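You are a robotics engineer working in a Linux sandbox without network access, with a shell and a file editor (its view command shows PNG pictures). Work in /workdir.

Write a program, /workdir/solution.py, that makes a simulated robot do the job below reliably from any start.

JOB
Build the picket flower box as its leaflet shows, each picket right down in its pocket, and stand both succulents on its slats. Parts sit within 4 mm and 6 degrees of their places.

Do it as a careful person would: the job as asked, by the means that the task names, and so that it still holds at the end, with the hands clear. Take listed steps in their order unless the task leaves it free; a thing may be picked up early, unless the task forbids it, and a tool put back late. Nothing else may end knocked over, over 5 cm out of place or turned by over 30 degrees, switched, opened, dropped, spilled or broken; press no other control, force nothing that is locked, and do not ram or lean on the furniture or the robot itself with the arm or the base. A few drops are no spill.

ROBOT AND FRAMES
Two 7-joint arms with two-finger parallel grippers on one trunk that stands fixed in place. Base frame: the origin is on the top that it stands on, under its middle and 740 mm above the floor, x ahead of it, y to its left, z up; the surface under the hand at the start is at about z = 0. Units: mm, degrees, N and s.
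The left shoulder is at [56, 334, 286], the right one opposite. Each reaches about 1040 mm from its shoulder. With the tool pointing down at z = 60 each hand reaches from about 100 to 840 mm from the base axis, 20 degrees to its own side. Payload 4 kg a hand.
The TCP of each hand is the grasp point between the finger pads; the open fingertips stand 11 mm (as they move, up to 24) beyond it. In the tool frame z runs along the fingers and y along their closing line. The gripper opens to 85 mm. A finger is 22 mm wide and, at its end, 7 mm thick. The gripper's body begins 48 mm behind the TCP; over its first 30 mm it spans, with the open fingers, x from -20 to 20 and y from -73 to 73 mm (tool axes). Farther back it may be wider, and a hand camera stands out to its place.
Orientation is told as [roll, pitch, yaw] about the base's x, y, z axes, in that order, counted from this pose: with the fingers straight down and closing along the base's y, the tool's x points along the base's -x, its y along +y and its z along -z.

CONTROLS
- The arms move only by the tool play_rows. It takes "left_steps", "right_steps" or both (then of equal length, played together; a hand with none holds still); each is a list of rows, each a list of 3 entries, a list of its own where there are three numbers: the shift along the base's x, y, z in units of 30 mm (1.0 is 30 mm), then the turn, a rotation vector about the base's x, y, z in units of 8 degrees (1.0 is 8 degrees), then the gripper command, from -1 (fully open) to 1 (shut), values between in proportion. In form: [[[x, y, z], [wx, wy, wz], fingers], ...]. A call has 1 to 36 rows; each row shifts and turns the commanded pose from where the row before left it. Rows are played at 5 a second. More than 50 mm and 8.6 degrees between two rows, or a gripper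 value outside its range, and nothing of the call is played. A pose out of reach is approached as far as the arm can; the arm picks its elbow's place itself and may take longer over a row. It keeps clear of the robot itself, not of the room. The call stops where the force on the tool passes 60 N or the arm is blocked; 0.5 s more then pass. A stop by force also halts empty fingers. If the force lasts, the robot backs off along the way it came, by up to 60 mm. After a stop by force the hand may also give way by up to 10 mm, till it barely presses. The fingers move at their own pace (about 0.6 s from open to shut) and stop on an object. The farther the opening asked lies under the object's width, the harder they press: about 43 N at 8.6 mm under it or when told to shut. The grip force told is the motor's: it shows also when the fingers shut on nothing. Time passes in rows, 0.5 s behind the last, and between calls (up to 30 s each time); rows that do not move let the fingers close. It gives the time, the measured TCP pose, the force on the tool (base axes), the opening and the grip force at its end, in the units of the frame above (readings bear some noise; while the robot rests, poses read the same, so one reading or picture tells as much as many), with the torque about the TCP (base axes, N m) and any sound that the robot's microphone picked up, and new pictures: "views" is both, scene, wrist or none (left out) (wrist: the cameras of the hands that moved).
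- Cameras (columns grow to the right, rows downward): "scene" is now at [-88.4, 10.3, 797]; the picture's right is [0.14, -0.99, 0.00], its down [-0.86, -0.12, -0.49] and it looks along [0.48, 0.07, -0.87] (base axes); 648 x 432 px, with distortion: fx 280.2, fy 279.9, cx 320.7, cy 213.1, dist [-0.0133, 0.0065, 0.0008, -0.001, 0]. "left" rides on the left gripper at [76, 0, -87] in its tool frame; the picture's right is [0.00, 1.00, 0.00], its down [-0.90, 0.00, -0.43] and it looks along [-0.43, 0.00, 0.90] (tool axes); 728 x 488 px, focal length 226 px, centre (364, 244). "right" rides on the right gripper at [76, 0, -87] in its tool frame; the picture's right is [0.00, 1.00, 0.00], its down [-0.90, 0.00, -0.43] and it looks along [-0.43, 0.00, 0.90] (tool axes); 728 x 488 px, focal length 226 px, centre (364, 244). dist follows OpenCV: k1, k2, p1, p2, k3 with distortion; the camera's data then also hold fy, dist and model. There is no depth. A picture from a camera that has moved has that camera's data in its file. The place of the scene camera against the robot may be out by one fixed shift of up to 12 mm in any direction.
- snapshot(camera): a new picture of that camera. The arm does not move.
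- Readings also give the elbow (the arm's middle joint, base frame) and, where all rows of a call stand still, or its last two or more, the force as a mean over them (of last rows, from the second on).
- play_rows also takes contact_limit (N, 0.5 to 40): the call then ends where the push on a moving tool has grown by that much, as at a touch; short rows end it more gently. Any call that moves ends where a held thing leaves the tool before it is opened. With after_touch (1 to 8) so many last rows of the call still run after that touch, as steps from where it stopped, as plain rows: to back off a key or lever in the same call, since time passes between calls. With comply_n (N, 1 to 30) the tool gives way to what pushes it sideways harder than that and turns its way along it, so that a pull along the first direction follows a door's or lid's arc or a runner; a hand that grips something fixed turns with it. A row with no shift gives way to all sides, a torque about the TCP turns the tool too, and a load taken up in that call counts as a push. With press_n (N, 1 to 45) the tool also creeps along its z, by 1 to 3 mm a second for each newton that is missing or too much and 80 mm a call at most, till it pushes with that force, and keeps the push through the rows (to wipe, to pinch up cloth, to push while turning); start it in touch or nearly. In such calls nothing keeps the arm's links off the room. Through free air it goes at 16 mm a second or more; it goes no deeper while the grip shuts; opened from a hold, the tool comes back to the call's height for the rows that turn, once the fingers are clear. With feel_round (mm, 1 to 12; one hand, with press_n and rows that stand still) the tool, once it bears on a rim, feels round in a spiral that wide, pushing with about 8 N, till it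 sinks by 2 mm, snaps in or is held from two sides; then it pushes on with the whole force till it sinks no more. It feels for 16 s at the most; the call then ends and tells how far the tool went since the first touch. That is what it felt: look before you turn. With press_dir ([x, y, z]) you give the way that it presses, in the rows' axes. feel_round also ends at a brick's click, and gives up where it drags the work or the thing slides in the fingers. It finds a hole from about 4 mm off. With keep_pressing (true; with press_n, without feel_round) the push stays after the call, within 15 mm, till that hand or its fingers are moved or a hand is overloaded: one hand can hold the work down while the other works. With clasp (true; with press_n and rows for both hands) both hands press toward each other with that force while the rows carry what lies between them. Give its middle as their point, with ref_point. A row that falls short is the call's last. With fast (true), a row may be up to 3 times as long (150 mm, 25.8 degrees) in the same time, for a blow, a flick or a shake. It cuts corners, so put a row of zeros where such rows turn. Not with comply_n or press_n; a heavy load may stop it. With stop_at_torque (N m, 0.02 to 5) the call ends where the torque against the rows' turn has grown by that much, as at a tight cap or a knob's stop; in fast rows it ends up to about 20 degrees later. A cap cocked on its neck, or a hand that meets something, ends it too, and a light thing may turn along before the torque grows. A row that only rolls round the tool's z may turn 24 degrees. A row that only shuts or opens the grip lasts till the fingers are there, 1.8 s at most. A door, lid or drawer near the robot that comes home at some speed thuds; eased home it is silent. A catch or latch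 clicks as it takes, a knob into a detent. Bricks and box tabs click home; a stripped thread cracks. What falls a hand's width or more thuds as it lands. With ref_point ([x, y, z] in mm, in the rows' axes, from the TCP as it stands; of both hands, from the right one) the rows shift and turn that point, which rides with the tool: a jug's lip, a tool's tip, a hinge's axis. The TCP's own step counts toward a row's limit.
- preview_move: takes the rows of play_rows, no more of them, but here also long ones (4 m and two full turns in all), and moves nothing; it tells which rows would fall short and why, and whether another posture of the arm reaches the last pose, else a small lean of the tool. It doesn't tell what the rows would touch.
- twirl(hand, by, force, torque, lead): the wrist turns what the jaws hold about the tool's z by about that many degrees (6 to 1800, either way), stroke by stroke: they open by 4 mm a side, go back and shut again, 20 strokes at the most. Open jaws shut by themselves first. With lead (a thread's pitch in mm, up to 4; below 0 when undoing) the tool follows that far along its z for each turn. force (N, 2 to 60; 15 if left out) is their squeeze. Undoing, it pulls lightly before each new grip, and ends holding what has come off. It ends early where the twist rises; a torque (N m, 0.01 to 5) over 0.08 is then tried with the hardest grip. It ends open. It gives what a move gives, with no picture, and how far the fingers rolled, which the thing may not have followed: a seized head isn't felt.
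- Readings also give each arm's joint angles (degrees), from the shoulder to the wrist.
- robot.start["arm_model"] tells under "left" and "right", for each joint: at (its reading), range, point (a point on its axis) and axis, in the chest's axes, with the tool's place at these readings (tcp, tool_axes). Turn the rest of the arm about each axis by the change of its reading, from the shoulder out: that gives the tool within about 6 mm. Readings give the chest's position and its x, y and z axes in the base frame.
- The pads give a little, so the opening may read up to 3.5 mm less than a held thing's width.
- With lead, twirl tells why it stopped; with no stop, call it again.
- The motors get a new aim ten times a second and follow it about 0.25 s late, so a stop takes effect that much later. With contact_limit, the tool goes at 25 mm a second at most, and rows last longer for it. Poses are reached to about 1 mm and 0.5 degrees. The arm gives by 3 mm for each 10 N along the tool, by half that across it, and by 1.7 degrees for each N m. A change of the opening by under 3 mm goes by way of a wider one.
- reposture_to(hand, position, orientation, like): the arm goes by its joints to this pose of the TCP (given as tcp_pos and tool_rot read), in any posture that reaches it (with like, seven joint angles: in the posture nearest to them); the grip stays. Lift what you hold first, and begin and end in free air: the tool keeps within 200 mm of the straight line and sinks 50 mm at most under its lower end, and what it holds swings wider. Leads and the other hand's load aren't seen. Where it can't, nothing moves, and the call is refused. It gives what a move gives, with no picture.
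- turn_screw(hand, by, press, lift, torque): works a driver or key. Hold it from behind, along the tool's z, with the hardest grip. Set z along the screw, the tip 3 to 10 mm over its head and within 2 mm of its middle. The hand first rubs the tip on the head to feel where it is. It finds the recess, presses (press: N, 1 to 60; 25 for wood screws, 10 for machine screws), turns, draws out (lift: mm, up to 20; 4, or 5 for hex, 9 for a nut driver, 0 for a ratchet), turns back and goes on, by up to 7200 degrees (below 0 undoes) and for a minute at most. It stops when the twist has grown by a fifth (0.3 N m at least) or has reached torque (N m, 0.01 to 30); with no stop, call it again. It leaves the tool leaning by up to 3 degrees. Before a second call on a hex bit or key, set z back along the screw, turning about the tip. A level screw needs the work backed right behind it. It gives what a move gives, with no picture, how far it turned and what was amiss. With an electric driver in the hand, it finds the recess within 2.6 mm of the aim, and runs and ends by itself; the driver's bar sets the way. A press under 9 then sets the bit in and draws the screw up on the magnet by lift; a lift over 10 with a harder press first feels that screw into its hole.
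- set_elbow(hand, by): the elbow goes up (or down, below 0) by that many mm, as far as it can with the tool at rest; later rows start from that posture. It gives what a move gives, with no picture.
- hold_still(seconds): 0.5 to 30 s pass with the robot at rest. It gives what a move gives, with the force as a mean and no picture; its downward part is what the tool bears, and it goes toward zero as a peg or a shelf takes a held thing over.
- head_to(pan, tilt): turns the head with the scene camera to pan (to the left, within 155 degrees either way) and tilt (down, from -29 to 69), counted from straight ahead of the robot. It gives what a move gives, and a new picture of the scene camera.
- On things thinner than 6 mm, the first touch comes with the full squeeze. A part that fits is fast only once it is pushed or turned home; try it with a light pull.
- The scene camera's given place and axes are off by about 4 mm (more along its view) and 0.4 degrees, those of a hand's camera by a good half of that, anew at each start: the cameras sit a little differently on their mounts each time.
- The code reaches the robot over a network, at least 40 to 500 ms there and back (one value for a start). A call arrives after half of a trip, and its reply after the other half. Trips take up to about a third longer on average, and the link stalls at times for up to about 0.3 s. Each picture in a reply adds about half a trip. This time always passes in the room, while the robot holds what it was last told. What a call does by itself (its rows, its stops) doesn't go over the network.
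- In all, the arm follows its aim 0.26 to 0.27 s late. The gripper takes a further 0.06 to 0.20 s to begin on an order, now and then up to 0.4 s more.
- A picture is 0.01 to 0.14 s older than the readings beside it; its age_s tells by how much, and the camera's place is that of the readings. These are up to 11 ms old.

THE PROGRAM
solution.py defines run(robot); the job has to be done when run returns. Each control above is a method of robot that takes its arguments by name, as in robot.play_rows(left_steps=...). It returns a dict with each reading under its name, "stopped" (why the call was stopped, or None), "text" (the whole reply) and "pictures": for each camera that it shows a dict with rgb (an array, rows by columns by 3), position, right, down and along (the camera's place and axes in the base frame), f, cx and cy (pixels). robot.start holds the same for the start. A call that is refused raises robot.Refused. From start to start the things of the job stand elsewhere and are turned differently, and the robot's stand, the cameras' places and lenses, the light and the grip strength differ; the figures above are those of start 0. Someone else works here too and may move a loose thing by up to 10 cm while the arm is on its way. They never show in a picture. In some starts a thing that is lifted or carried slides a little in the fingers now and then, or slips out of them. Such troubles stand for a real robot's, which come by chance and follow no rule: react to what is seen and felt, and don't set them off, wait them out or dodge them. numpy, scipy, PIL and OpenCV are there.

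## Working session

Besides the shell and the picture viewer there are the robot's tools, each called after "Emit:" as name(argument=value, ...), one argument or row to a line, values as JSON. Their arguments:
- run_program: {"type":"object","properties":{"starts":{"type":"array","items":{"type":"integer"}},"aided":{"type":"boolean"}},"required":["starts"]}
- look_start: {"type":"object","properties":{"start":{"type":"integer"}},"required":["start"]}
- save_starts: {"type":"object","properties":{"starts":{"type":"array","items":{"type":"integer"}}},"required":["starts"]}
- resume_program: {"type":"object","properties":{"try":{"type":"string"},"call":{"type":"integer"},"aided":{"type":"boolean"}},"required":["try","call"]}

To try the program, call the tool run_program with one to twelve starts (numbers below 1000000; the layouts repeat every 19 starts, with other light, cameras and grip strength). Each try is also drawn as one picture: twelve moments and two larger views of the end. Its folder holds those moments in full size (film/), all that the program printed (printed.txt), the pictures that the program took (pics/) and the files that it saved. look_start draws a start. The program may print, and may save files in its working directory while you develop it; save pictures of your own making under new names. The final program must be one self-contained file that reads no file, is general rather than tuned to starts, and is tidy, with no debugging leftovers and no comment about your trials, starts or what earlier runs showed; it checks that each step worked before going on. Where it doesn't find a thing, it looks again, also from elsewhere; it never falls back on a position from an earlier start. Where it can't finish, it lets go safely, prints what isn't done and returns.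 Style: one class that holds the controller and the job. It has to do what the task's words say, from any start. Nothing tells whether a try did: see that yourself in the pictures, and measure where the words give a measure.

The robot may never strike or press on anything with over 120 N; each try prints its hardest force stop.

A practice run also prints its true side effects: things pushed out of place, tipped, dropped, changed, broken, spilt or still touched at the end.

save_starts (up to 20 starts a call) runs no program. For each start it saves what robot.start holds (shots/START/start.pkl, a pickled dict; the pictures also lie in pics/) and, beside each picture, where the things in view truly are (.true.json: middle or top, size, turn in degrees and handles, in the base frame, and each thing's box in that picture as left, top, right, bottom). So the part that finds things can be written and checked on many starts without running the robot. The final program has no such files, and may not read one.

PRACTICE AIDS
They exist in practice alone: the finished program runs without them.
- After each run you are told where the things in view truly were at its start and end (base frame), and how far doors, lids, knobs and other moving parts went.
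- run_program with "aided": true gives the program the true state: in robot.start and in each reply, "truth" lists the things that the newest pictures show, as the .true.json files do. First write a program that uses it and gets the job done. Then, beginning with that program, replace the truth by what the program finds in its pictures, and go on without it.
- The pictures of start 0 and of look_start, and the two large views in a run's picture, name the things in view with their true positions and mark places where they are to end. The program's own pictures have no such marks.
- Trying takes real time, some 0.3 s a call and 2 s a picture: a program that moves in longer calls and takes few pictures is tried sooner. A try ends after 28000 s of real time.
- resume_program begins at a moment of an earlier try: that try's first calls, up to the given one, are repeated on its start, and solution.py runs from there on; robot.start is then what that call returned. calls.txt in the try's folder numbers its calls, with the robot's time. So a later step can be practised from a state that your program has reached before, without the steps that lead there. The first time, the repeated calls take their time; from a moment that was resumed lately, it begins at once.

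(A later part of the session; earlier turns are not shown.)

Emit:
run_program(
  starts=[95,96,97,98,99,100,101,102,103,104,105,106],
  aided=false,
)

```text
start 95: the program ran to its end; ended at 1332 s after 503 calls; force stops 0; side effects: none; picture: runs/022_start95/film.png
truly, at the start (base frame, mm): pot slat middle [280.0, 445.0, 19.0], turned 0.0 degrees; potted succulent middle [205.0, -272.0, 48.0], turned 17.0 degrees; pot slat middle [280.0, 385.0, 19.0], turned 0.0 degrees; potted succulent middle [343.0, -273.0, 48.0], turned 2.0 degrees; tall green picket middle [426.0, 305.0, 97.0], turned -90.0 degrees; tall green picket middle [426.0, -105.0, 97.0], turned -90.0 degrees; bare pine picket middle [368.0, 305.0, 83.0], turned -90.0 degrees; bare pine picket middle [368.0, -105.0, 83.0], turned -90.0 degrees; bare pine picket middle [252.0, 305.0, 83.0], turned -90.0 degrees; bare pine picket middle [310.0, -105.0, 83.0], turned -90.0 degrees; short white picket middle [194.0, 305.0, 70.0], turned -90.0 degrees; short white picket middle [310.0, 305.0, 70.0], turned -90.0 degrees; short white picket middle [194.0, -105.0, 70.0], turned -90.0 degrees; short white picket middle [252.0, -105.0, 70.0], turned -90.0 degrees; flower box leaflet middle [580.0, 100.0, 133.0], turned -90.0 degrees; flower box frame middle [265.0, 100.0, 43.0], turned -90.0 degrees
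truly, at the end (base frame, mm): pot slat middle [288.0, 101.0, 73.0], turned -90.0 degrees; potted succulent middle [265.0, 61.0, 116.0], turned 2.0 degrees; pot slat middle [241.0, 101.0, 73.0], turned -90.0 degrees; potted succulent middle [265.0, 140.0, 116.0], turned 2.0 degrees; tall green picket middle [333.0, 101.0, 107.0], turned 90.0 degrees; tall green picket middle [196.0, 102.0, 107.0], turned -90.0 degrees; bare pine picket middle [333.0, 160.0, 93.0], turned 90.0 degrees; bare pine picket middle [195.0, 43.0, 93.0], turned -90.0 degrees; bare pine picket middle [195.0, 159.0, 93.0], turned -90.0 degrees; bare pine picket middle [333.0, 43.0, 93.0], turned -90.0 degrees; short white picket middle [293.0, 3.0, 80.0], turned 180.0 degrees; short white picket middle [235.0, 2.0, 80.0], turned 0.0 degrees; short white picket middle [295.0, 199.0, 80.0], turned 0.0 degrees; short white picket middle [235.0, 199.0, 80.0], turned 0.0 degrees
 108 detour(<slat [ 14.1 284.6 12. 0. 0. -0. ] L>, seat(slat [-23. 0. 66.])) -> move(left <slat [ 14.1 284.6 12. 0. 0. -0. ] L> co
 175 is_seated(<slat [-23. 0. 66. 0. -0. -90.] S seated>, [view24]) -> False 
calls 503 clock 1331.3 probes 21

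start 96: the program ran to its end; ended at 1127 s after 424 calls; force stops 0; side effects: none; picture: runs/022_start96/film.png
truly, at the start (base frame, mm): pot slat middle [280.0, 245.0, 19.0], turned 0.0 degrees; potted succulent middle [179.0, -412.0, 48.0], turned -71.0 degrees; pot slat middle [280.0, 185.0, 19.0], turned 0.0 degrees; potted succulent middle [392.0, -430.0, 48.0], turned 34.0 degrees; tall green picket middle [426.0, 105.0, 97.0], turned -90.0 degrees; tall green picket middle [426.0, -305.0, 97.0], turned -90.0 degrees; bare pine picket middle [368.0, 105.0, 83.0], turned -90.0 degrees; bare pine picket middle [368.0, -305.0, 83.0], turned -90.0 degrees; bare pine picket middle [252.0, 105.0, 83.0], turned -90.0 degrees; bare pine picket middle [310.0, -305.0, 83.0], turned -90.0 degrees; short white picket middle [194.0, 105.0, 70.0], turned -90.0 degrees; short white picket middle [310.0, 105.0, 70.0], turned -90.0 degrees; short white picket middle [194.0, -305.0, 70.0], turned -90.0 degrees; short white picket middle [252.0, -305.0, 70.0], turned -90.0 degrees; flower box leaflet middle [594.0, -97.0, 133.0], turned -90.0 degrees; flower box frame middle [265.0, -100.0, 43.0], turned -90.0 degrees
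truly, at the end (base frame, mm): pot slat middle [242.0, -100.0, 73.0], turned -90.0 degrees; potted succulent middle [265.0, -139.0, 116.0], turned -41.0 degrees; pot slat middle [289.0, -100.0, 73.0], turned 90.0 degrees; potted succulent middle [266.0, -60.0, 116.0], turned 34.0 degrees; tall green picket middle [197.0, -99.0, 107.0], turned -90.0 degrees; tall green picket middle [334.0, -99.0, 107.0], turned 90.0 degrees; bare pine picket middle [335.0, -41.0, 93.0], turned 90.0 degrees; bare pine picket middle [333.0, -158.0, 93.0], turned 90.0 degrees; bare pine picket middle [197.0, -159.0, 93.0], turned 90.0 degrees; bare pine picket middle [196.0, -41.0, 93.0], turned -90.0 degrees; short white picket middle [236.0, -1.0, 80.0], turned -180.0 degrees; short white picket middle [295.0, -2.0, 80.0], turned 0.0 degrees; short white picket middle [295.0, -198.0, 80.0], turned 0.0 degrees; short white picket middle [237.0, -198.0, 80.0], turned 0.0 degrees
44 pick RAISED the part slipped out of the fingers
 46 hunt(<slat [ 13.9 284.8 27.1 -0.1 0. 0.1] L LOST>) -> None <slat [ 14.2 284.6 12. 0. 0. -0. ] L> cpu13
222 pick RAISED the part slipped out of the fingers
 224 hunt(<pine [101.6 206.1 60.2 0.1 -0.3 89.7] S LOST>) -> None <pine [104.2 204.8 12. -0.7 -0.3 89.8] S> cpu18
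calls 424 clock 1126.8 probes 14

start 97: the program ran to its end; ended at 1051 s after 432 calls; force stops 0; side effects: none; picture: runs/022_start97/film.png
truly, at the start (base frame, mm): pot slat middle [330.0, 245.0, 19.0], turned 0.0 degrees; potted succulent middle [258.0, -467.0, 48.0], turned 148.0 degrees; pot slat middle [314.0, 166.0, 19.0], turned -178.0 degrees; potted succulent middle [451.0, -401.0, 48.0], turned 167.0 degrees; tall green picket middle [476.0, 105.0, 97.0], turned -90.0 degrees; tall green picket middle [476.0, -305.0, 97.0], turned -90.0 degrees; bare pine picket middle [418.0, 105.0, 83.0], turned -90.0 degrees; bare pine picket middle [418.0, -305.0, 83.0], turned -90.0 degrees; bare pine picket middle [302.0, 105.0, 83.0], turned -90.0 degrees; bare pine picket middle [360.0, -305.0, 83.0], turned -90.0 degrees; short white picket middle [244.0, 105.0, 70.0], turned -90.0 degrees; short white picket middle [360.0, 105.0, 70.0], turned -90.0 degrees; short white picket middle [244.0, -305.0, 70.0], turned -90.0 degrees; short white picket middle [302.0, -305.0, 70.0], turned -90.0 degrees; flower box leaflet middle [641.0, -135.0, 133.0], turned -92.0 degrees; flower box frame middle [315.0, -100.0, 43.0], turned -90.0 degrees
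truly, at the end (base frame, mm): pot slat middle [339.0, -101.0, 73.0], turned 90.0 degrees; potted succulent middle [315.0, -140.0, 116.0], turned -152.0 degrees; pot slat middle [292.0, -100.0, 73.0], turned -90.0 degrees; potted succulent middle [316.0, -60.0, 116.0], turned 168.0 degrees; tall green picket middle [246.0, -99.0, 107.0], turned 90.0 degrees; tall green picket middle [384.0, -99.0, 107.0], turned -90.0 degrees; bare pine picket middle [247.0, -41.0, 93.0], turned -90.0 degrees; bare pine picket middle [384.0, -159.0, 93.0], turned 90.0 degrees; bare pine picket middle [385.0, -41.0, 93.0], turned 89.0 degrees; bare pine picket middle [246.0, -157.0, 93.0], turned -90.0 degrees; short white picket middle [346.0, -2.0, 80.0], turned -1.0 degrees; short white picket middle [286.0, -2.0, 80.0], turned -1.0 degrees; short white picket middle [285.0, -198.0, 80.0], turned 0.0 degrees; short white picket middle [345.0, -197.0, 80.0], turned 0.0 degrees
 63 detour(<slat [ -2. 266.2 12. 0. 0. 2.4] L>, seat(slat [-23. 0. 66.])) -> None cpu4
 63 settle(<slat [ -2. 266.2 12. 0. 0. 2.4] L>) -> False 
 63 drag(<slat [ -2. 266.2 12. 0. 0. 2.4] L>) -> None <slat [ -2. 266.2 12. 0. 0. 2.4] L LOST>
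 68 hunt(<slat [ -2. 266.2 12. 0. 0. 2.4] L LOST>) -> None <slat [ -1.2 288.5 12. 0. 0. -0.2] L> cpu12
calls 432 clock 1050.5 probes 15

start 98: the program ran to its end; ended at 989 s after 420 calls; force stops 0; side effects: none; picture: runs/022_start98/film.png
truly, at the start (base frame, mm): pot slat middle [280.0, 345.0, 19.0], turned 0.0 degrees; potted succulent middle [207.0, -341.0, 48.0], turned -111.0 degrees; pot slat middle [280.0, 285.0, 19.0], turned 0.0 degrees; potted succulent middle [381.0, -308.0, 48.0], turned -95.0 degrees; tall green picket middle [426.0, 205.0, 97.0], turned -90.0 degrees; tall green picket middle [426.0, -205.0, 97.0], turned -90.0 degrees; bare pine picket middle [368.0, 205.0, 83.0], turned -90.0 degrees; bare pine picket middle [368.0, -205.0, 83.0], turned -90.0 degrees; bare pine picket middle [252.0, 205.0, 83.0], turned -90.0 degrees; bare pine picket middle [310.0, -205.0, 83.0], turned -90.0 degrees; short white picket middle [194.0, 205.0, 70.0], turned -90.0 degrees; short white picket middle [310.0, 205.0, 70.0], turned -90.0 degrees; short white picket middle [194.0, -205.0, 70.0], turned -90.0 degrees; short white picket middle [252.0, -205.0, 70.0], turned -90.0 degrees; flower box leaflet middle [591.0, -28.0, 133.0], turned -87.0 degrees; flower box frame middle [265.0, 0.0, 43.0], turned -90.0 degrees
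truly, at the end (base frame, mm): pot slat middle [242.0, 2.0, 73.0], turned -90.0 degrees; potted succulent middle [264.0, -39.0, 116.0], turned -112.0 degrees; pot slat middle [289.0, 0.0, 73.0], turned 90.0 degrees; potted succulent middle [265.0, 40.0, 116.0], turned 25.0 degrees; tall green picket middle [333.0, 1.0, 107.0], turned -90.0 degrees; tall green picket middle [197.0, 1.0, 107.0], turned 90.0 degrees; bare pine picket middle [334.0, 60.0, 93.0], turned -90.0 degrees; bare pine picket middle [333.0, -57.0, 93.0], turned 90.0 degrees; bare pine picket middle [197.0, 60.0, 93.0], turned -90.0 degrees; bare pine picket middle [197.0, -57.0, 93.0], turned 90.0 degrees; short white picket middle [236.0, 99.0, 80.0], turned -180.0 degrees; short white picket middle [294.0, 98.0, 80.0], turned 0.0 degrees; short white picket middle [236.0, -97.0, 80.0], turned 0.0 degrees; short white picket middle [295.0, -97.0, 80.0], turned 0.0 degrees

calls 420 clock 988.5 probes 14

start 99: the program ran to its end; ended at 1033 s after 411 calls; force stops 0; side effects: none; picture: runs/022_start99/film.png
truly, at the start (base frame, mm): pot slat middle [330.0, 295.0, 19.0], turned 0.0 degrees; potted succulent middle [221.0, -399.0, 48.0], turned -149.0 degrees; pot slat middle [330.0, 235.0, 19.0], turned 0.0 degrees; potted succulent middle [428.0, -415.0, 48.0], turned 80.0 degrees; tall green picket middle [476.0, 155.0, 97.0], turned -90.0 degrees; tall green picket middle [476.0, -255.0, 97.0], turned -90.0 degrees; bare pine picket middle [418.0, 155.0, 83.0], turned -90.0 degrees; bare pine picket middle [418.0, -255.0, 83.0], turned -90.0 degrees; bare pine picket middle [302.0, 155.0, 83.0], turned -90.0 degrees; bare pine picket middle [360.0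, -255.0, 83.0], turned -90.0 degrees; short white picket middle [244.0, 155.0, 70.0], turned -90.0 degrees; short white picket middle [360.0, 155.0, 70.0], turned -90.0 degrees; short white picket middle [244.0, -255.0, 70.0], turned -90.0 degrees; short white picket middle [302.0, -255.0, 70.0], turned -90.0 degrees; flower box frame middle [315.0, -50.0, 43.0], turned -90.0 degrees; picket board middle [360.0, -50.0, 19.0], turned -90.0 degrees
truly, at the end (base frame, mm): pot slat middle [292.0, -50.0, 73.0], turned -90.0 degrees; potted succulent middle [315.0, -90.0, 116.0], turned -74.0 degrees; pot slat middle [338.0, -50.0, 73.0], turned 90.0 degrees; potted succulent middle [315.0, -10.0, 116.0], turned 80.0 degrees; tall green picket middle [384.0, -51.0, 107.0], turned 90.0 degrees; tall green picket middle [247.0, -49.0, 107.0], turned -90.0 degrees; bare pine picket middle [384.0, 8.0, 93.0], turned 90.0 degrees; bare pine picket middle [247.0, -108.0, 93.0], turned 90.0 degrees; bare pine picket middle [247.0, 8.0, 93.0], turned -90.0 degrees; bare pine picket middle [384.0, -109.0, 93.0], turned -90.0 degrees; short white picket middle [345.0, 47.0, 80.0], turned 180.0 degrees; short white picket middle [286.0, 48.0, 80.0], turned 0.0 degrees; short white picket middle [345.0, -148.0, 80.0], turned 0.0 degrees; short white picket middle [285.0, -149.0, 80.0], turned 0.0 degrees

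calls 411 clock 1032.4 probes 15

start 100: the program ran to its end; ended at 994 s after 400 calls; force stops 0; side effects: none; picture: runs/022_start100/film.png
truly, at the start (base frame, mm): pot slat middle [330.0, 295.0, 19.0], turned 0.0 degrees; potted succulent middle [258.0, -334.0, 48.0], turned -155.0 degrees; pot slat middle [330.0, 235.0, 19.0], turned 0.0 degrees; potted succulent middle [393.0, -324.0, 48.0], turned 178.0 degrees; tall green picket middle [476.0, 155.0, 97.0], turned -90.0 degrees; tall green picket middle [476.0, -255.0, 97.0], turned -90.0 degrees; bare pine picket middle [418.0, 155.0, 83.0], turned -90.0 degrees; bare pine picket middle [418.0, -255.0, 83.0], turned -90.0 degrees; bare pine picket middle [302.0, 155.0, 83.0], turned -90.0 degrees; bare pine picket middle [360.0, -255.0, 83.0], turned -90.0 degrees; short white picket middle [244.0, 155.0, 70.0], turned -90.0 degrees; short white picket middle [360.0, 155.0, 70.0], turned -90.0 degrees; short white picket middle [244.0, -255.0, 70.0], turned -90.0 degrees; short white picket middle [302.0, -255.0, 70.0], turned -90.0 degrees; flower box frame middle [315.0, -50.0, 43.0], turned -90.0 degrees; picket board middle [360.0, -50.0, 19.0], turned -90.0 degrees
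truly, at the end (base frame, mm): pot slat middle [292.0, -48.0, 73.0], turned -90.0 degrees; potted succulent middle [316.0, -89.0, 116.0], turned -5.0 degrees; pot slat middle [338.0, -49.0, 73.0], turned 90.0 degrees; potted succulent middle [315.0, -10.0, 116.0], turned 178.0 degrees; tall green picket middle [384.0, -49.0, 107.0], turned 90.0 degrees; tall green picket middle [247.0, -49.0, 107.0], turned 90.0 degrees; bare pine picket middle [384.0, 10.0, 93.0], turned 89.0 degrees; bare pine picket middle [247.0, -107.0, 93.0], turned 90.0 degrees; bare pine picket middle [247.0, 9.0, 93.0], turned -90.0 degrees; bare pine picket middle [384.0, -108.0, 93.0], turned -90.0 degrees; short white picket middle [345.0, 49.0, 80.0], turned -180.0 degrees; short white picket middle [287.0, 49.0, 80.0], turned 0.0 degrees; short white picket middle [285.0, -147.0, 80.0], turned 0.0 degrees; short white picket middle [344.0, -147.0, 80.0], turned 0.0 degrees

calls 400 clock 993.3 probes 15

start 101: the program ran to its end; ended at 1126 s after 457 calls; force stops 0; side effects: none; picture: runs/022_start101/film.png
truly, at the start (base frame, mm): pot slat middle [280.0, 345.0, 19.0], turned 0.0 degrees; potted succulent middle [195.0, -346.0, 48.0], turned 91.0 degrees; pot slat middle [280.0, 285.0, 19.0], turned 0.0 degrees; potted succulent middle [392.0, -303.0, 48.0], turned -151.0 degrees; tall green picket middle [426.0, 205.0, 97.0], turned -90.0 degrees; tall green picket middle [426.0, -205.0, 97.0], turned -90.0 degrees; bare pine picket middle [368.0, 205.0, 83.0], turned -90.0 degrees; bare pine picket middle [368.0, -205.0, 83.0], turned -90.0 degrees; bare pine picket middle [252.0, 205.0, 83.0], turned -90.0 degrees; bare pine picket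 middle [310.0, -205.0, 83.0], turned -90.0 degrees; short white picket middle [194.0, 205.0, 70.0], turned -90.0 degrees; short white picket middle [310.0, 205.0, 70.0], turned -90.0 degrees; short white picket middle [194.0, -205.0, 70.0], turned -90.0 degrees; short white picket middle [252.0, -205.0, 70.0], turned -90.0 degrees; flower box leaflet middle [591.0, -27.0, 133.0], turned -87.0 degrees; picket board middle [310.0, 0.0, 19.0], turned -90.0 degrees
truly, at the end (base frame, mm): pot slat middle [243.0, 0.0, 73.0], turned -90.0 degrees; potted succulent middle [264.0, -41.0, 116.0], turned 91.0 degrees; pot slat middle [288.0, -1.0, 73.0], turned 90.0 degrees; potted succulent middle [264.0, 41.0, 116.0], turned -31.0 degrees; tall green picket middle [334.0, 0.0, 107.0], turned 90.0 degrees; tall green picket middle [196.0, 0.0, 107.0], turned 90.0 degrees; bare pine picket middle [334.0, 59.0, 93.0], turned -90.0 degrees; bare pine picket middle [333.0, -60.0, 93.0], turned -90.0 degrees; bare pine picket middle [196.0, 58.0, 93.0], turned -90.0 degrees; bare pine picket middle [196.0, -59.0, 93.0], turned 90.0 degrees; short white picket middle [236.0, 98.0, 80.0], turned 180.0 degrees; short white picket middle [295.0, 98.0, 80.0], turned -180.0 degrees; short white picket middle [236.0, -98.0, 80.0], turned 0.0 degrees; short white picket middle [295.0, -98.0, 80.0], turned 0.0 degrees

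calls 457 clock 1125.6 probes 16

start 102: the program ran to its end; ended at 1111 s after 431 calls; force stops 0; side effects: none; picture: runs/022_start102/film.png
truly, at the start (base frame, mm): pot slat middle [330.0, 295.0, 19.0], turned 0.0 degrees; potted succulent middle [241.0, -341.0, 48.0], turned -129.0 degrees; pot slat middle [330.0, 235.0, 19.0], turned 0.0 degrees; potted succulent middle [431.0, -468.0, 26.0], turned -162.0 degrees; tall green picket middle [476.0, 155.0, 97.0], turned -90.0 degrees; tall green picket middle [476.0, -255.0, 97.0], turned -90.0 degrees; bare pine picket middle [418.0, 155.0, 83.0], turned -90.0 degrees; bare pine picket middle [418.0, -255.0, 83.0], turned -90.0 degrees; bare pine picket middle [302.0, 155.0, 83.0], turned -90.0 degrees; bare pine picket middle [360.0, -255.0, 83.0], turned -90.0 degrees; short white picket middle [244.0, 155.0, 70.0], turned -90.0 degrees; short white picket middle [360.0, 155.0, 70.0], turned -90.0 degrees; short white picket middle [244.0, -255.0, 70.0], turned -90.0 degrees; short white picket middle [302.0, -255.0, 70.0], turned -90.0 degrees; flower box leaflet middle [643.0, -19.0, 133.0], turned -90.0 degrees; picket board middle [360.0, -50.0, 19.0], turned -90.0 degrees
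truly, at the end (base frame, mm): pot slat middle [292.0, -50.0, 73.0], turned -90.0 degrees; potted succulent middle [316.0, -10.0, 116.0], turned -159.0 degrees; pot slat middle [339.0, -49.0, 73.0], turned 90.0 degrees; potted succulent middle [316.0, -90.0, 116.0], turned -64.0 degrees; tall green picket middle [384.0, -50.0, 107.0], turned 90.0 degrees; tall green picket middle [247.0, -50.0, 107.0], turned -90.0 degrees; bare pine picket middle [384.0, 10.0, 93.0], turned 90.0 degrees; bare pine picket middle [247.0, -108.0, 93.0], turned 90.0 degrees; bare pine picket middle [246.0, 9.0, 93.0], turned -90.0 degrees; bare pine picket middle [385.0, -107.0, 93.0], turned -90.0 degrees; short white picket middle [345.0, 48.0, 80.0], turned -180.0 degrees; short white picket middle [287.0, 49.0, 80.0], turned 0.0 degrees; short white picket middle [287.0, -148.0, 80.0], turned 0.0 degrees; short white picket middle [345.0, -148.0, 80.0], turned 0.0 degrees

calls 431 clock 1110.7 probes 16

start 103: the program ran to its end; ended at 1037 s after 455 calls; force stops 0; side effects: none; picture: runs/022_start103/film.png
truly, at the start (base frame, mm): pot slat middle [280.0, 345.0, 19.0], turned 0.0 degrees; potted succulent middle [200.0, -297.0, 48.0], turned -55.0 degrees; pot slat middle [280.0, 285.0, 19.0], turned 0.0 degrees; potted succulent middle [384.0, -322.0, 48.0], turned 149.0 degrees; tall green picket middle [426.0, 205.0, 97.0], turned -90.0 degrees; tall green picket middle [426.0, -205.0, 97.0], turned -90.0 degrees; bare pine picket middle [368.0, 205.0, 83.0], turned -90.0 degrees; bare pine picket middle [368.0, -205.0, 83.0], turned -90.0 degrees; bare pine picket middle [252.0, 205.0, 83.0], turned -90.0 degrees; bare pine picket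 middle [310.0, -205.0, 83.0], turned -90.0 degrees; short white picket middle [194.0, 205.0, 70.0], turned -90.0 degrees; short white picket middle [310.0, 205.0, 70.0], turned -90.0 degrees; short white picket middle [194.0, -205.0, 70.0], turned -90.0 degrees; short white picket middle [252.0, -205.0, 70.0], turned -90.0 degrees; flower box frame middle [265.0, 0.0, 43.0], turned -90.0 degrees; flower box leaflet middle [580.0, 0.0, 133.0], turned -90.0 degrees
truly, at the end (base frame, mm): pot slat middle [242.0, 1.0, 73.0], turned -90.0 degrees; potted succulent middle [265.0, 40.0, 116.0], turned -55.0 degrees; pot slat middle [289.0, 0.0, 73.0], turned 90.0 degrees; potted succulent middle [265.0, -39.0, 116.0], turned 59.0 degrees; tall green picket middle [334.0, 0.0, 107.0], turned 90.0 degrees; tall green picket middle [197.0, 1.0, 107.0], turned -90.0 degrees; bare pine picket middle [333.0, 59.0, 93.0], turned 90.0 degrees; bare pine picket middle [334.0, -57.0, 93.0], turned 90.0 degrees; bare pine picket middle [196.0, 60.0, 93.0], turned -90.0 degrees; bare pine picket middle [197.0, -57.0, 93.0], turned 90.0 degrees; short white picket middle [236.0, 99.0, 80.0], turned -180.0 degrees; short white picket middle [294.0, 100.0, 80.0], turned 0.0 degrees; short white picket middle [235.0, -97.0, 80.0], turned 0.0 degrees; short white picket middle [295.0, -97.0, 80.0], turned 0.0 degrees

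calls 455 clock 1037.1 probes 16

start 104: the program ran to its end; ended at 1147 s after 418 calls; force stops 0; side effects: none; picture: runs/022_start104/film.png
truly, at the start (base frame, mm): pot slat middle [330.0, 245.0, 19.0], turned 0.0 degrees; potted succulent middle [270.0, -470.0, 48.0], turned -78.0 degrees; pot slat middle [330.0, 185.0, 19.0], turned 0.0 degrees; potted succulent middle [407.0, -426.0, 48.0], turned -29.0 degrees; tall green picket middle [476.0, 105.0, 97.0], turned -90.0 degrees; tall green picket middle [476.0, -305.0, 97.0], turned -90.0 degrees; bare pine picket middle [418.0, 105.0, 83.0], turned -90.0 degrees; bare pine picket middle [418.0, -305.0, 83.0], turned -90.0 degrees; bare pine picket middle [302.0, 105.0, 83.0], turned -90.0 degrees; bare pine picket middle [360.0, -305.0, 83.0], turned -90.0 degrees; short white picket middle [244.0, 105.0, 70.0], turned -90.0 degrees; short white picket middle [360.0, 105.0, 70.0], turned -90.0 degrees; short white picket middle [244.0, -305.0, 70.0], turned -90.0 degrees; short white picket middle [302.0, -305.0, 70.0], turned -90.0 degrees; flower box leaflet middle [640.0, -70.0, 133.0], turned -88.0 degrees; picket board middle [360.0, -100.0, 19.0], turned -90.0 degrees
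truly, at the end (base frame, mm): pot slat middle [292.0, -99.0, 73.0], turned 90.0 degrees; potted succulent middle [316.0, -139.0, 116.0], turned -18.0 degrees; pot slat middle [338.0, -100.0, 73.0], turned 90.0 degrees; potted succulent middle [314.0, -61.0, 116.0], turned 122.0 degrees; tall green picket middle [246.0, -101.0, 107.0], turned 90.0 degrees; tall green picket middle [383.0, -100.0, 107.0], turned -90.0 degrees; bare pine picket middle [246.0, -42.0, 93.0], turned 90.0 degrees; bare pine picket middle [383.0, -159.0, 93.0], turned 90.0 degrees; bare pine picket middle [383.0, -41.0, 93.0], turned -90.0 degrees; bare pine picket middle [245.0, -158.0, 93.0], turned -90.0 degrees; short white picket middle [285.0, -2.0, 80.0], turned 180.0 degrees; short white picket middle [345.0, -2.0, 80.0], turned 0.0 degrees; short white picket middle [345.0, -198.0, 80.0], turned 0.0 degrees; short white picket middle [286.0, -198.0, 80.0], turned 180.0 degrees

calls 418 clock 1145.8 probes 14

start 105: the program ran to its end; ended at 1118 s after 426 calls; force stops 0; side effects: none; picture: runs/022_start105/film.png
truly, at the start (base frame, mm): pot slat middle [330.0, 345.0, 19.0], turned 0.0 degrees; potted succulent middle [278.0, -366.0, 48.0], turned -79.0 degrees; pot slat middle [330.0, 285.0, 19.0], turned 0.0 degrees; potted succulent middle [413.0, -344.0, 48.0], turned 117.0 degrees; tall green picket middle [476.0, 205.0, 97.0], turned -90.0 degrees; tall green picket middle [476.0, -205.0, 97.0], turned -90.0 degrees; bare pine picket middle [418.0, 205.0, 83.0], turned -90.0 degrees; bare pine picket middle [418.0, -205.0, 83.0], turned -90.0 degrees; bare pine picket middle [302.0, 205.0, 83.0], turned -90.0 degrees; bare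 pine picket middle [360.0, -205.0, 83.0], turned -90.0 degrees; short white picket middle [244.0, 205.0, 70.0], turned -90.0 degrees; short white picket middle [360.0, 205.0, 70.0], turned -90.0 degrees; short white picket middle [244.0, -205.0, 70.0], turned -90.0 degrees; short white picket middle [302.0, -205.0, 70.0], turned -90.0 degrees; flower box frame middle [315.0, 0.0, 43.0], turned -90.0 degrees; picket board middle [360.0, 0.0, 19.0], turned -90.0 degrees
truly, at the end (base frame, mm): pot slat middle [292.0, 1.0, 73.0], turned -90.0 degrees; potted succulent middle [314.0, -40.0, 116.0], turned -33.0 degrees; pot slat middle [337.0, 1.0, 73.0], turned -90.0 degrees; potted succulent middle [315.0, 40.0, 116.0], turned 122.0 degrees; tall green picket middle [384.0, 1.0, 107.0], turned -90.0 degrees; tall green picket middle [246.0, 1.0, 107.0], turned 90.0 degrees; bare pine picket middle [383.0, 59.0, 93.0], turned -90.0 degrees; bare pine picket middle [246.0, -59.0, 93.0], turned -90.0 degrees; bare pine picket middle [246.0, 58.0, 93.0], turned -90.0 degrees; bare pine picket middle [384.0, -58.0, 93.0], turned -90.0 degrees; short white picket middle [344.0, 99.0, 80.0], turned 180.0 degrees; short white picket middle [285.0, 98.0, 80.0], turned 0.0 degrees; short white picket middle [344.0, -98.0, 80.0], turned 0.0 degrees; short white picket middle [286.0, -97.0, 80.0], turned 0.0 degrees
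46 pick RAISED the part slipped out of the fingers
 48 hunt(<slat [ 14.9 286.2 27. -0.3 0. -0.3] L LOST>) -> None <slat [ 15.9 286.3 12. 0. 0. -0.4] L> cpu12
calls 426 clock 1117.1 probes 14

start 106: the program ran to its end; ended at 1022 s after 445 calls; force stops 0; side effects: none; picture: runs/022_start106/film.png
truly, at the start (base frame, mm): pot slat middle [280.0, 395.0, 19.0], turned 0.0 degrees; potted succulent middle [178.0, -294.0, 48.0], turned -24.0 degrees; pot slat middle [280.0, 335.0, 19.0], turned 0.0 degrees; potted succulent middle [397.0, -319.0, 48.0], turned 172.0 degrees; tall green picket middle [426.0, 255.0, 97.0], turned -90.0 degrees; tall green picket middle [426.0, -155.0, 97.0], turned -90.0 degrees; bare pine picket middle [368.0, 255.0, 83.0], turned -90.0 degrees; bare pine picket middle [368.0, -155.0, 83.0], turned -90.0 degrees; bare pine picket middle [252.0, 255.0, 83.0], turned -90.0 degrees; bare pine picket middle [310.0, -155.0, 83.0], turned -90.0 degrees; short white picket middle [194.0, 255.0, 70.0], turned -90.0 degrees; short white picket middle [310.0, 255.0, 70.0], turned -90.0 degrees; short white picket middle [194.0, -155.0, 70.0], turned -90.0 degrees; short white picket middle [252.0, -155.0, 70.0], turned -90.0 degrees; flower box leaflet middle [607.0, 67.0, 133.0], turned -90.0 degrees; flower box frame middle [265.0, 50.0, 43.0], turned -90.0 degrees
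truly, at the end (base frame, mm): pot slat middle [288.0, 51.0, 73.0], turned -90.0 degrees; potted succulent middle [266.0, 10.0, 116.0], turned -9.0 degrees; pot slat middle [242.0, 50.0, 73.0], turned -90.0 degrees; potted succulent middle [266.0, 90.0, 116.0], turned 169.0 degrees; tall green picket middle [197.0, 51.0, 107.0], turned -90.0 degrees; tall green picket middle [333.0, 51.0, 107.0], turned 90.0 degrees; bare pine picket middle [334.0, -8.0, 93.0], turned 90.0 degrees; bare pine picket middle [334.0, 110.0, 93.0], turned -90.0 degrees; bare pine picket middle [196.0, 110.0, 93.0], turned -90.0 degrees; bare pine picket middle [196.0, -8.0, 93.0], turned -90.0 degrees; short white picket middle [235.0, 149.0, 80.0], turned -180.0 degrees; short white picket middle [294.0, 149.0, 80.0], turned 180.0 degrees; short white picket middle [237.0, -47.0, 80.0], turned 0.0 degrees; short white picket middle [295.0, -47.0, 80.0], turned 0.0 degrees

calls 445 clock 1022.1 probes 19
```

```bash
cd /workdir && grep -H '!!' runs/022*/trace.txt | grep -viE 'stopped' | cut -c1-220; echo ---; for r in runs/022*; do echo $r $(grep -c 'track_load' $r/trace.txt) $(grep -c RAISED $r/trace.txt) $(grep -o 'stopped in row[^;]*' $r/trace.txt | grep -v 'changed by' | sed 's/stopped in row [0-9]* //' | sort | uniq -c | tr '\n' ' ' | cut -c1-200); done
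```

```text
---
runs/022_start100 15 0
runs/022_start101 16 0
runs/022_start102 16 0
runs/022_start103 16 0
runs/022_start104 14 0
runs/022_start105 14 1
runs/022_start106 19 0
runs/022_start95 21 0
runs/022_start96 14 2 1 (left hand): the held thing left the tool 1 (right hand): the held thing left the tool
runs/022_start97 15 0
runs/022_start98 14 0
runs/022_start99 15 0
```

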